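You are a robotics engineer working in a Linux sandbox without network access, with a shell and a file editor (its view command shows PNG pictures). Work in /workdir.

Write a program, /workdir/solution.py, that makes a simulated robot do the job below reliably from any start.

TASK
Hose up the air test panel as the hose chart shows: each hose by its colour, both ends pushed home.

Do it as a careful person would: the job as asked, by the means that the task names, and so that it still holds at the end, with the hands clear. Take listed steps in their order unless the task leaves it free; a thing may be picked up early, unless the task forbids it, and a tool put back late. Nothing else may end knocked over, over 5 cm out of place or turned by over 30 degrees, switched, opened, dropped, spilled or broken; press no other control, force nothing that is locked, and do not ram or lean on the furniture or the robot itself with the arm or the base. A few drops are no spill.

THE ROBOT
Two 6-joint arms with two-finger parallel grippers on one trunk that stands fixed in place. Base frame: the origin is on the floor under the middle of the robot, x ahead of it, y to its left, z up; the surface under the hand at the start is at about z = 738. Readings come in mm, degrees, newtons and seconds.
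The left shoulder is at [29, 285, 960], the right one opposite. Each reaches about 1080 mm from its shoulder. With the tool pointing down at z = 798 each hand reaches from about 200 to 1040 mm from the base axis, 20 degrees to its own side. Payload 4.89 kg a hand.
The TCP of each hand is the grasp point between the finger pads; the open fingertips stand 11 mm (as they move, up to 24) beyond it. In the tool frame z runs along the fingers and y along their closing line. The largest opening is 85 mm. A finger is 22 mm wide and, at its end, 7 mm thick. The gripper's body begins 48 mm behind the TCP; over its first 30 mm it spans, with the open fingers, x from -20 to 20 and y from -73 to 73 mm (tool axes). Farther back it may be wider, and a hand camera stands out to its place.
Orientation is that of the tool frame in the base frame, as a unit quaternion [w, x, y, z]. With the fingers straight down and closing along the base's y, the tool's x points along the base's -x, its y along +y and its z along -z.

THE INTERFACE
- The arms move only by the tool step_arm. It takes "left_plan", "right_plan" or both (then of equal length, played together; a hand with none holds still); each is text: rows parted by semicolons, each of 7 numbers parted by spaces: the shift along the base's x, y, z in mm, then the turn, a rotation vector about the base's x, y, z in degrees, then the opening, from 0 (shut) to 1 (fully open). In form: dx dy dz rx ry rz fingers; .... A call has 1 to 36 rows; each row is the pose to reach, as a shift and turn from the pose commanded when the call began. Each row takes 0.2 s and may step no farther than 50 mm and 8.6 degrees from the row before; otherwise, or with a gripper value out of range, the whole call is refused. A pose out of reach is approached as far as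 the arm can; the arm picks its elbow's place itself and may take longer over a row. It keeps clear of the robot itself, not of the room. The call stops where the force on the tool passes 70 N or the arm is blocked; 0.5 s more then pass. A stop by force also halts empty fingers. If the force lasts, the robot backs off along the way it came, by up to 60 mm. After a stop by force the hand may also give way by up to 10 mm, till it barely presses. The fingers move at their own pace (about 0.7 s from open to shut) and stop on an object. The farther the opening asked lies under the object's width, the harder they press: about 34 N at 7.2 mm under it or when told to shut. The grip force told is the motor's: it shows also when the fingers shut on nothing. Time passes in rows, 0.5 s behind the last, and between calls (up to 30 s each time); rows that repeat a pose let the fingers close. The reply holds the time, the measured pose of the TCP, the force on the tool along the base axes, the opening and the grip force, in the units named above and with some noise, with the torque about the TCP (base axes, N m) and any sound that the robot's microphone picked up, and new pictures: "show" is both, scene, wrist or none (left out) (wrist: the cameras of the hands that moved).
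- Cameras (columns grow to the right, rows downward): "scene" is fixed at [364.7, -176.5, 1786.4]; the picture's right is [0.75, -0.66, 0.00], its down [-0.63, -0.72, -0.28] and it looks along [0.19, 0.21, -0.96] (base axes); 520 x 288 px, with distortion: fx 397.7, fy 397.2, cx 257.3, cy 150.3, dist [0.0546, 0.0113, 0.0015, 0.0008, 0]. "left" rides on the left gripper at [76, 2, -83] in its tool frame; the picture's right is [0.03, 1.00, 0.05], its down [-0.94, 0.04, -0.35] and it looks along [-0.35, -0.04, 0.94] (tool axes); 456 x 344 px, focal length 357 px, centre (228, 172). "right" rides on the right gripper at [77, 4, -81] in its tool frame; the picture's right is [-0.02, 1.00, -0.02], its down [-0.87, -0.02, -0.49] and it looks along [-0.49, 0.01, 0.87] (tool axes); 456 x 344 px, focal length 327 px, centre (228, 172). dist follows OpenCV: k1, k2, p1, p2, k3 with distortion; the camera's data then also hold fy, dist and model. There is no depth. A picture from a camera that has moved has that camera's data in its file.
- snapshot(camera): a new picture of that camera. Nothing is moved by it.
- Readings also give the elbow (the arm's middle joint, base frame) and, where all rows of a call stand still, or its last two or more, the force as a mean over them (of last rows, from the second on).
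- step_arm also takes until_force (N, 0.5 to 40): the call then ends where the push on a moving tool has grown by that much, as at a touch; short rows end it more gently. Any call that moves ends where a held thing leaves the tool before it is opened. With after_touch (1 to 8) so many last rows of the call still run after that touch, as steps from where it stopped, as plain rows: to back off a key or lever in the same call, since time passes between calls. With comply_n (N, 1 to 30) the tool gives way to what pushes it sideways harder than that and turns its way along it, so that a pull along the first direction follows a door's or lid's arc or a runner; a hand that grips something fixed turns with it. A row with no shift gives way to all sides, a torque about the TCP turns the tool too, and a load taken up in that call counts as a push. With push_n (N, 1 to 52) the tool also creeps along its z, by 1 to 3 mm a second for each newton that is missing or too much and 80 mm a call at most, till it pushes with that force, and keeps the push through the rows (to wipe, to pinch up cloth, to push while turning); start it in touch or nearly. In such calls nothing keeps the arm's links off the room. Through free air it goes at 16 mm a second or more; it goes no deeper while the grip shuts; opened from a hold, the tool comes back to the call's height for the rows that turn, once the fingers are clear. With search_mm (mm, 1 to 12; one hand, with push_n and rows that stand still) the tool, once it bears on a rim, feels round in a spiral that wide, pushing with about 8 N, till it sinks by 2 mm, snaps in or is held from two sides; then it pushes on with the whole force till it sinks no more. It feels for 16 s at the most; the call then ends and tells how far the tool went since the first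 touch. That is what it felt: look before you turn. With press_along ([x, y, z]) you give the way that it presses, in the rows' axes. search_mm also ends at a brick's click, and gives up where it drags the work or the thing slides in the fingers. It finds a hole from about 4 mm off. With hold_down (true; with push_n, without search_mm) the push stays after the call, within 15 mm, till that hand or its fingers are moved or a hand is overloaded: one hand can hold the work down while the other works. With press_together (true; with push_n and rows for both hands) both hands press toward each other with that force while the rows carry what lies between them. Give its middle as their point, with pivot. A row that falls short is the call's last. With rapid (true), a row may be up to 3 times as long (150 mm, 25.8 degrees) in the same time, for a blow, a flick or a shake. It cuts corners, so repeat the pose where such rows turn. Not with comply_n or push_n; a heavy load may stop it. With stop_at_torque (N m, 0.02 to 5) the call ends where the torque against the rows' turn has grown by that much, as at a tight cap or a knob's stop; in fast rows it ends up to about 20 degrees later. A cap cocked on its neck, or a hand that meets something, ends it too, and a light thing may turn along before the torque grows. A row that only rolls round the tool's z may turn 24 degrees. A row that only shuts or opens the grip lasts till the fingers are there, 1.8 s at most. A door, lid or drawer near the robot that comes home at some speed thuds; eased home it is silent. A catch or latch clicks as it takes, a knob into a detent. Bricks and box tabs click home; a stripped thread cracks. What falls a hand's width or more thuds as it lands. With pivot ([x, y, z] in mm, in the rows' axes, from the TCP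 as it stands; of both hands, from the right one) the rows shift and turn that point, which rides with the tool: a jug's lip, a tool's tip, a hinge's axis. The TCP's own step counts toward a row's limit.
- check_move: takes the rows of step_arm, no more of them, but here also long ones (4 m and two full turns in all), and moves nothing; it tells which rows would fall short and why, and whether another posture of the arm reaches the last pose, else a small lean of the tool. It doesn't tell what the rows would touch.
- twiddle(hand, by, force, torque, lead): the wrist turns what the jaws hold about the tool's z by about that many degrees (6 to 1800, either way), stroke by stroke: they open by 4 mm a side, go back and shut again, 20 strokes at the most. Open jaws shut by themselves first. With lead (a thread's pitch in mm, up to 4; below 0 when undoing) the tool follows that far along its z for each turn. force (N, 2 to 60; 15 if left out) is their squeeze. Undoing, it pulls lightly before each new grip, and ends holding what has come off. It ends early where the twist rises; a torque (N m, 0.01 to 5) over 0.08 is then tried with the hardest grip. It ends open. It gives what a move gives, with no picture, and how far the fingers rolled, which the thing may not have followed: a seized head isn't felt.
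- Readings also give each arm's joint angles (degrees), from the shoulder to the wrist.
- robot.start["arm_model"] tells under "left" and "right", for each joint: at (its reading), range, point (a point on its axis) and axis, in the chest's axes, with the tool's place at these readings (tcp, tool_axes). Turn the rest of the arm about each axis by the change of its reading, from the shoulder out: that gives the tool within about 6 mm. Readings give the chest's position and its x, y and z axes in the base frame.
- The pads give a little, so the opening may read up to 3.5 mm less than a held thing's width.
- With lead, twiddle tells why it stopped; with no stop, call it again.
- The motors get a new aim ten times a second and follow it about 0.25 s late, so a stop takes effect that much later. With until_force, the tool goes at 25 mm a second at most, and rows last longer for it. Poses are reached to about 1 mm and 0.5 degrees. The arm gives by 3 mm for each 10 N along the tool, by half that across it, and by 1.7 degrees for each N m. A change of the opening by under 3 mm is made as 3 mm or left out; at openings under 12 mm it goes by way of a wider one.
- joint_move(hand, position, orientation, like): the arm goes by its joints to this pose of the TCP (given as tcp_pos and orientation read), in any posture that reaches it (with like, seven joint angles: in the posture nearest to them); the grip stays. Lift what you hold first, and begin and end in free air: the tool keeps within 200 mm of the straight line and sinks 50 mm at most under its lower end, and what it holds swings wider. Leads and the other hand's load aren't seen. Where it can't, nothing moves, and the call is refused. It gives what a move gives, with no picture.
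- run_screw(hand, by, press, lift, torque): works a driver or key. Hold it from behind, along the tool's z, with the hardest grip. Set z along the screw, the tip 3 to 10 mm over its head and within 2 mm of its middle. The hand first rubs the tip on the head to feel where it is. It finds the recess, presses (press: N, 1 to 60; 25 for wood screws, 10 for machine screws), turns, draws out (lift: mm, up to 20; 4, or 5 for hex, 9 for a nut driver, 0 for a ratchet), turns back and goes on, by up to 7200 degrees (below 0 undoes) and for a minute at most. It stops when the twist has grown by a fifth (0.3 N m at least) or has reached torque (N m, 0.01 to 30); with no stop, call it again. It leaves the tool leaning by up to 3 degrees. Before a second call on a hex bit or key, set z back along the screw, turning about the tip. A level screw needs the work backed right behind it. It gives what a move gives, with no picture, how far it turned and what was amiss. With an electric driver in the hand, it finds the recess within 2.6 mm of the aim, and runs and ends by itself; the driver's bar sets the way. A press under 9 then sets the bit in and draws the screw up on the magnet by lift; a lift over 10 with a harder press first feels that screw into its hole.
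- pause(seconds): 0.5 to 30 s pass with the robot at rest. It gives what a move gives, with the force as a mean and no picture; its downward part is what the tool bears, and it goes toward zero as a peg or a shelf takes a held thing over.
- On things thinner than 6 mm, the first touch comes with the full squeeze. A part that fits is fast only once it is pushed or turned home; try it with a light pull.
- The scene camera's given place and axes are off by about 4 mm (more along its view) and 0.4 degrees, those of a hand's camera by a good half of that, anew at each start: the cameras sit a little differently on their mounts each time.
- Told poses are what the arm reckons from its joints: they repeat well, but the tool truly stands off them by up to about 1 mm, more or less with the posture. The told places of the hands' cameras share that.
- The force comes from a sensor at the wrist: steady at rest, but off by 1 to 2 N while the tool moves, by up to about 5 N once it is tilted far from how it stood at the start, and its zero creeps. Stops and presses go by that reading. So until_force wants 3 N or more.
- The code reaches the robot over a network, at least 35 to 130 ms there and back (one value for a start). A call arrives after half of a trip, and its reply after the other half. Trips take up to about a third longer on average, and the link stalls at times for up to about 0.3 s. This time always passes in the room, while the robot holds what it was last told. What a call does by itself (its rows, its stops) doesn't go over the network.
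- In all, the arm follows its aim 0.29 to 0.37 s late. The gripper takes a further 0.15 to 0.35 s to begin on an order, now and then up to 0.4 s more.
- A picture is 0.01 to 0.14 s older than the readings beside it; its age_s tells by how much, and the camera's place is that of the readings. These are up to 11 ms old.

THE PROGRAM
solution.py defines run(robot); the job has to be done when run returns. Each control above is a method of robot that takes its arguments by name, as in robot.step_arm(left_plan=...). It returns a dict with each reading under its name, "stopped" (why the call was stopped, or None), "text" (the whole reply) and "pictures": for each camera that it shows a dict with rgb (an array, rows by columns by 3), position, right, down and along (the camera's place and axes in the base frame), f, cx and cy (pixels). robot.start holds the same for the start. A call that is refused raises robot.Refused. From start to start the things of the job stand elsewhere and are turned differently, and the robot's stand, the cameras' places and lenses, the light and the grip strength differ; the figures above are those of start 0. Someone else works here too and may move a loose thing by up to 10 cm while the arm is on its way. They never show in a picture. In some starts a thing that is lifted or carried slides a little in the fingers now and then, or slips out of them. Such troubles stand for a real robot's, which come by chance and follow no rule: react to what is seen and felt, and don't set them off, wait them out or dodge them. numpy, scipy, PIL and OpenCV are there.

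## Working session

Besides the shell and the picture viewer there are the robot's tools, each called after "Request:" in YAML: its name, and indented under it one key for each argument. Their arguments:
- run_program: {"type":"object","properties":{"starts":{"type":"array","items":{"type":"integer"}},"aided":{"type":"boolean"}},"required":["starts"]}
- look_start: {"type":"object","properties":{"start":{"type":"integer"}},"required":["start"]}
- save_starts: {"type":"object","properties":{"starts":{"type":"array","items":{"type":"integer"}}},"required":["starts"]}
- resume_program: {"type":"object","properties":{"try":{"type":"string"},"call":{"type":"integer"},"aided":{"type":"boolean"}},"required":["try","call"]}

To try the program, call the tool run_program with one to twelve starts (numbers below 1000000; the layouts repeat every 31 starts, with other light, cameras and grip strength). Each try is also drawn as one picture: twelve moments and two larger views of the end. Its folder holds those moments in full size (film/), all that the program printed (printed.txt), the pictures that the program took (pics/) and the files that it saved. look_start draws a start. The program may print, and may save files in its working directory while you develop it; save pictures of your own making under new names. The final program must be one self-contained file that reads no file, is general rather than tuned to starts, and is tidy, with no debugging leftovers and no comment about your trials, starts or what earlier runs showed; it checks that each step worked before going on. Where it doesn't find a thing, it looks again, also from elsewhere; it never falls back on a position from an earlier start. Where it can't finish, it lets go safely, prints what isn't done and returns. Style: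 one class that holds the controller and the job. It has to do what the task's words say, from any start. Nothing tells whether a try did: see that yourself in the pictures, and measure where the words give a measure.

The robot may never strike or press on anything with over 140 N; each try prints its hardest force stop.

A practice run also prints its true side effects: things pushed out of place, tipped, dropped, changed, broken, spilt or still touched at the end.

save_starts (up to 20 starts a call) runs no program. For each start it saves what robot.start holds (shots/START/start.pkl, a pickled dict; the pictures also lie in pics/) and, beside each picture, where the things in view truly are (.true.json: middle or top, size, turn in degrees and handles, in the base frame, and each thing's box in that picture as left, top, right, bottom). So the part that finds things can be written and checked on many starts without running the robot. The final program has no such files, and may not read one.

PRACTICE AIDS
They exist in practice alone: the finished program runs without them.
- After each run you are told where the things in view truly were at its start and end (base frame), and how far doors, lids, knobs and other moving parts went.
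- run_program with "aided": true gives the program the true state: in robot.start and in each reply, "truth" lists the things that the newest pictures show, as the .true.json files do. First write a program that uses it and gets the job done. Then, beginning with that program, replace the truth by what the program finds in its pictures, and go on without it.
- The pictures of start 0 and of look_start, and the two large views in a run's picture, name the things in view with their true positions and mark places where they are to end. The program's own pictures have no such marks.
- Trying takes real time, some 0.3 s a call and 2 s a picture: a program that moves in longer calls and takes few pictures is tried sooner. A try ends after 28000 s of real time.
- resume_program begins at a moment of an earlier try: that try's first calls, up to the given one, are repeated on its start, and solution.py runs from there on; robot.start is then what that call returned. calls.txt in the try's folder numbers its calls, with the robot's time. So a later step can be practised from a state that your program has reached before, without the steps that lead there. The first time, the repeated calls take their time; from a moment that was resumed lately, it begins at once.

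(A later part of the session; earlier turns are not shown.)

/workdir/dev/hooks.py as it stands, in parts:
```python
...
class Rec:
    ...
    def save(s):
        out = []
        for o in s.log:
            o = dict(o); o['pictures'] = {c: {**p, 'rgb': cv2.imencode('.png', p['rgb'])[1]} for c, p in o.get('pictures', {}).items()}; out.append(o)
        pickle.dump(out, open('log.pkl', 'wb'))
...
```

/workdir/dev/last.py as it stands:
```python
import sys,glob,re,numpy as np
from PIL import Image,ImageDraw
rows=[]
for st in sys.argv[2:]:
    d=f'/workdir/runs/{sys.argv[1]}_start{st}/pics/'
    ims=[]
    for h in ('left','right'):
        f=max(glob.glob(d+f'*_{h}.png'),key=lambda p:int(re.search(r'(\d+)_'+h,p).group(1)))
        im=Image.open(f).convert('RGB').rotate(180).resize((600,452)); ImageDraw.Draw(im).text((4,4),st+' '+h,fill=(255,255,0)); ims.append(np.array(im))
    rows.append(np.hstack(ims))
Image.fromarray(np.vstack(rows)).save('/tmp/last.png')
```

```bash
cd /workdir && cat > /tmp/ends.py <<'EOF'
import numpy as np
# order: green x2, blue x2, black x2, yellow x2, red x2
E={
310:"712 -41 783 700 -215 783 734 273 783 726 153 783 705 -141 783 692 -320 784 731 223 783 717 34 783 722 98 784 708 -91 784",
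311:"814 -18 777 830 -191 777 787 296 777 797 177 777 823 -118 777 839 -296 777 791 246 777 808 57 777 802 122 777 819 -67 777",
312:"885 -28 790 898 -202 789 861 286 789 870 167 789 893 -128 790 906 -307 789 865 236 790 879 47 790 875 111 790 889 -77 789",
313:"845 -1 784 879 -172 784 785 308 784 808 191 784 864 -99 784 899 -276 784 795 259 784 831 73 784 818 136 784 855 -50 784",
314:"725 -1 775 739 -175 775 700 313 775 709 193 775 733 -101 775 747 -280 776 704 263 775 719 74 775 714 138 775 729 -51 775",
315:"786 -116 789 770 58 789 740 372 789 751 253 789 779 -41 789 796 -220 790 745 322 789 762 133 789 756 197 789 774 9 789",
317:"744 6 790 765 -167 790 707 319 790 721 200 790 756 -93 790 778 -271 790 713 269 790 735 81 790 728 145 790 750 -43 790",
318:"710 -9 793 712 -184 793 705 306 793 707 186 793 711 -109 793 714 -289 793 706 255 793 709 67 793 708 131 793 711 -59 793",
319:"839 -20 779 850 -195 779 819 294 778 826 175 778 846 -120 779 857 -299 778 822 244 779 834 55 778 830 119 779 842 -70 779",
320:"710 -35 778 707 -209 777 717 280 777 714 161 777 708 -134 778 705 -314 778 716 230 778 712 41 777 713 105 778 709 -84 777",
321:"861 -41 780 824 -212 780 928 267 779 903 150 780 840 -138 780 801 -314 780 917 218 780 877 33 780 891 96 780 850 -89 780",
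322:"758 -33 787 745 -207 787 781 281 787 773 162 787 751 -133 787 738 -312 787 778 231 787 764 42 787 769 107 787 755 -83 787",
323:"858 -29 775 819 -199 775 930 278 775 903 161 775 836 -126 775 795 -301 775 919 229 775 876 45 775 890 107 775 847 -77 775",
324:"847 -22 784 833 -196 784 871 292 784 862 173 784 839 -122 784 825 -301 784 867 242 784 853 53 784 858 117 784 843 -72 784",
325:"811 -5 779 828 -179 779 779 308 779 791 189 779 820 -105 779 838 -283 779 784 258 779 803 70 779 797 134 779 815 -54 779",
327:"712 -37 784 702 -211 784 728 278 784 722 159 784 697 -316 784 706 -136 784 725 228 784 716 39 784 719 103 784 709 -86 784",
329:"747 -8 783 752 -183 783 737 307 783 741 187 783 750 -108 783 755 -288 783 739 256 783 744 67 783 742 132 783 748 -58 783",
330:"870 -8 779 844 -180 779 917 304 779 899 186 779 855 -107 779 828 -284 779 910 254 779 881 67 779 891 131 779 862 -56 779",
332:"707 -38 794 705 -213 794 712 277 794 710 157 794 706 -138 794 704 -318 794 711 227 794 709 37 794 709 102 794 707 -88 794",
334:"887 -32 778 866 -205 777 926 280 778 912 162 778 875 -131 778 852 -310 777 920 231 778 897 43 777 905 107 778 881 -81 778",
336:"833 -43 781 796 -213 781 900 265 781 874 148 781 812 -141 781 774 -316 781 889 216 781 849 31 781 862 94 781 822 -91 781",
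337:"816 -43 793 799 -217 793 848 270 793 836 151 793 807 -142 793 789 -321 794 842 221 793 824 32 793 830 96 793 811 -92 793",
}
names=np.repeat(["green","blue","black","yellow","red"],2)
pat=np.array([0,50,120,175,240,315,365,415,490,595.])
for k,t in E.items():
    p=np.array(t.split(),float).reshape(10,3); o=np.argsort(-p[:,1]); p=p[o]
    c=p[:,:2]-p[:,:2].mean(0); u=np.linalg.svd(c)[2]; s=c@u[0]; s=s*np.sign(s[-1]); d=c@u[1]
    e=s-pat; e-=e.mean()
    print(k,"off line %.1f"%abs(d).max(),"off port %.1f"%abs(e).max(),"z spread",np.ptp(p[:,2])," ".join(names[o]))
EOF
python3 /tmp/ends.py; python3 dev/last.py 044 327 337; md5sum solution.py runs/044_start337/solution.py
```

```text
310 off line 0.4 off port 0.7 z spread 1.0 blue yellow blue red yellow green red black green black
311 off line 0.4 off port 0.8 z spread 0.0 blue yellow blue red yellow green red black green black
312 off line 0.5 off port 0.8 z spread 1.0 blue yellow blue red yellow green red black green black
313 off line 0.6 off port 0.6 z spread 0.0 blue yellow blue red yellow green red black green black
314 off line 0.5 off port 0.5 z spread 1.0 blue yellow blue red yellow green red black green black
315 off line 0.5 off port 0.7 z spread 1.0 blue yellow blue red yellow green red black green black
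317 off line 0.5 off port 0.6 z spread 0.0 blue yellow blue red yellow green red black green black
318 off line 0.4 off port 1.0 z spread 0.0 blue yellow blue red yellow green red black green black
319 off line 0.6 off port 0.6 z spread 1.0 blue yellow blue red yellow green red black green black
320 off line 0.4 off port 0.6 z spread 1.0 blue yellow blue red yellow green red black green black
321 off line 0.4 off port 0.4 z spread 1.0 blue yellow blue red yellow green red black green black
322 off line 0.5 off port 0.4 z spread 0.0 blue yellow blue red yellow green red black green black
323 off line 0.5 off port 0.7 z spread 0.0 blue yellow blue red yellow green red black green black
324 off line 0.4 off port 0.6 z spread 0.0 blue yellow blue red yellow green red black green black
325 off line 0.6 off port 0.8 z spread 0.0 blue yellow blue red yellow green red black green black
327 off line 0.5 off port 0.6 z spread 0.0 blue yellow blue red yellow green red black green black
329 off line 0.4 off port 0.8 z spread 0.0 blue yellow blue red yellow green red black green black
330 off line 0.6 off port 0.7 z spread 0.0 blue yellow blue red yellow green red black green black
332 off line 0.5 off port 0.0 z spread 0.0 blue yellow blue red yellow green red black green black
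334 off line 0.4 off port 0.8 z spread 1.0 blue yellow blue red yellow green red black green black
336 off line 0.5 off port 0.7 z spread 0.0 blue yellow blue red yellow green red black green black
337 off line 0.6 off port 0.6 z spread 1.0 blue yellow blue red yellow green red black green black
bd3fbe68e3e819c76b9a190d73fa2c47  solution.py
bd3fbe68e3e819c76b9a190d73fa2c47  runs/044_start337/solution.py
```

View /workdir/runs/044_start327/film.png

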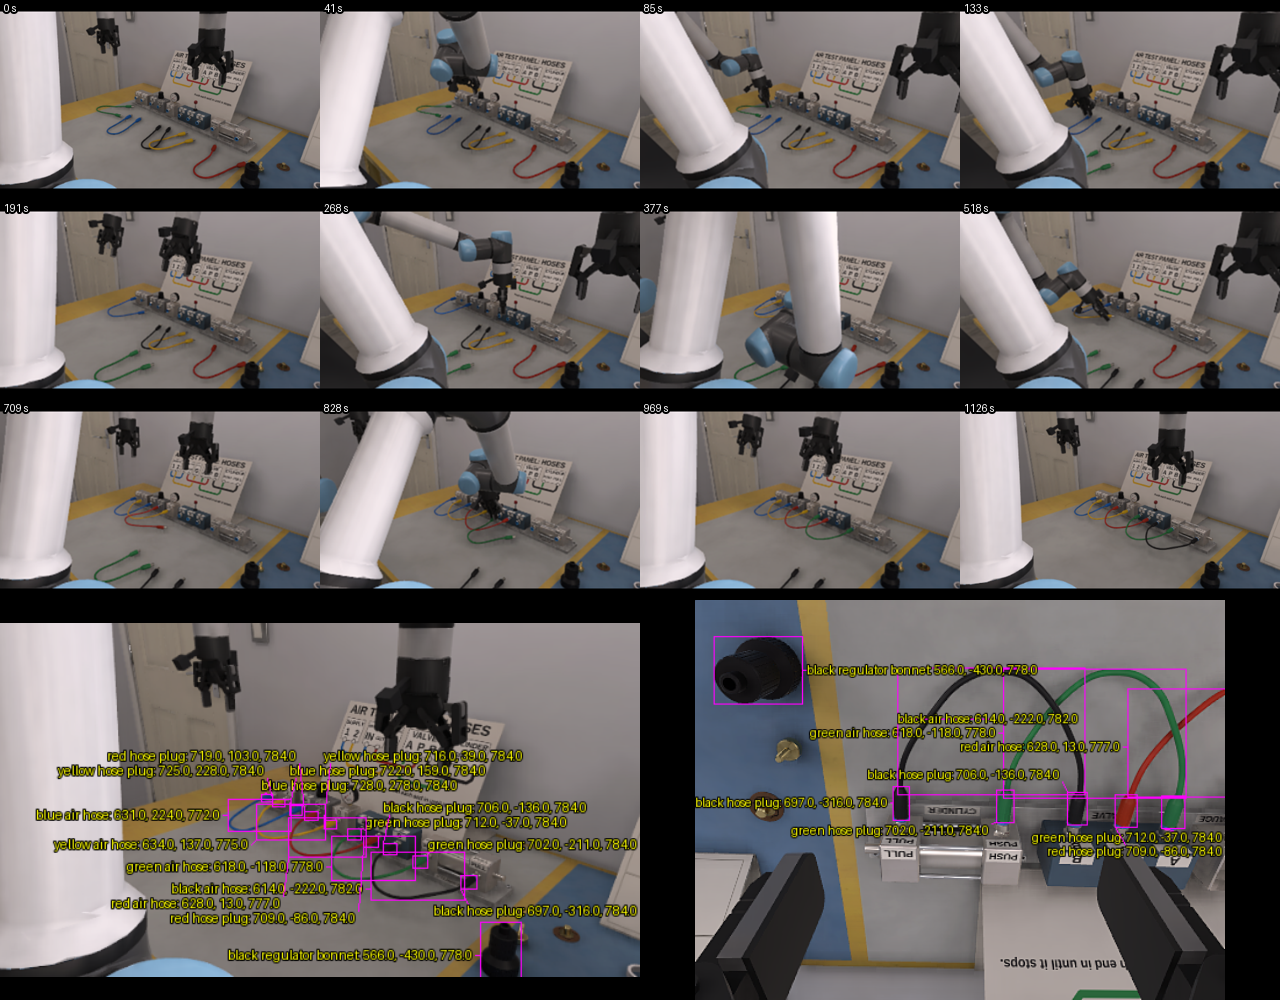

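```bash
cd /workdir && ls runs/044_start337/pics | grep png | sort | head -24 | tr '\n' ' '; python3 - <<'EOF'
import glob,json,numpy as np
from PIL import Image
fs=sorted(glob.glob('/workdir/runs/044_start337/pics/*.png'))
fs=[f for f in fs if 'scene' not in f][16:22]
ims=[np.array(Image.open(f).convert('RGB').rotate(180).resize((400,302))) for f in fs]
top=np.vstack([np.hstack(ims[:3]),np.hstack(ims[3:])])
last=np.array(Image.open('/tmp/last.png'))
Image.fromarray(np.vstack([top,last[452:]])).save('/tmp/chk.png')
EOF
```

```text
000_left.png 000_right.png 000_scene.png 001_left.png 001_right.png 003_left.png 005_left.png 006_left.png 007_left.png 009_left.png 010_left.png 011_left.png 014_right.png 016_right.png 017_right.png 018_right.png 020_right.png 021_right.png 022_right.png 025_right.png 028_left.png 029_left.png 029_right.png 031_left.png 
```

View /tmp/chk.png

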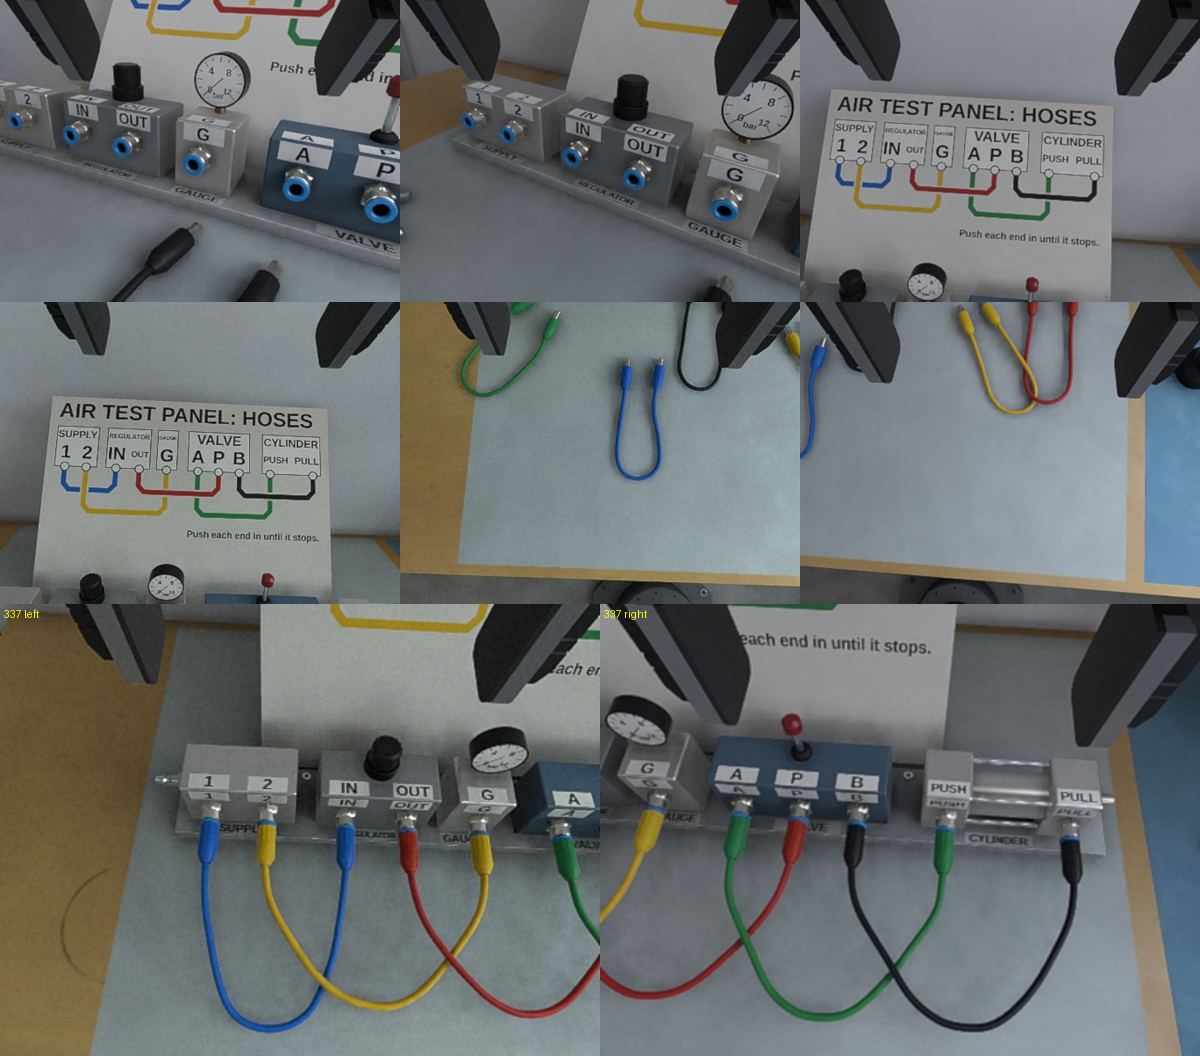

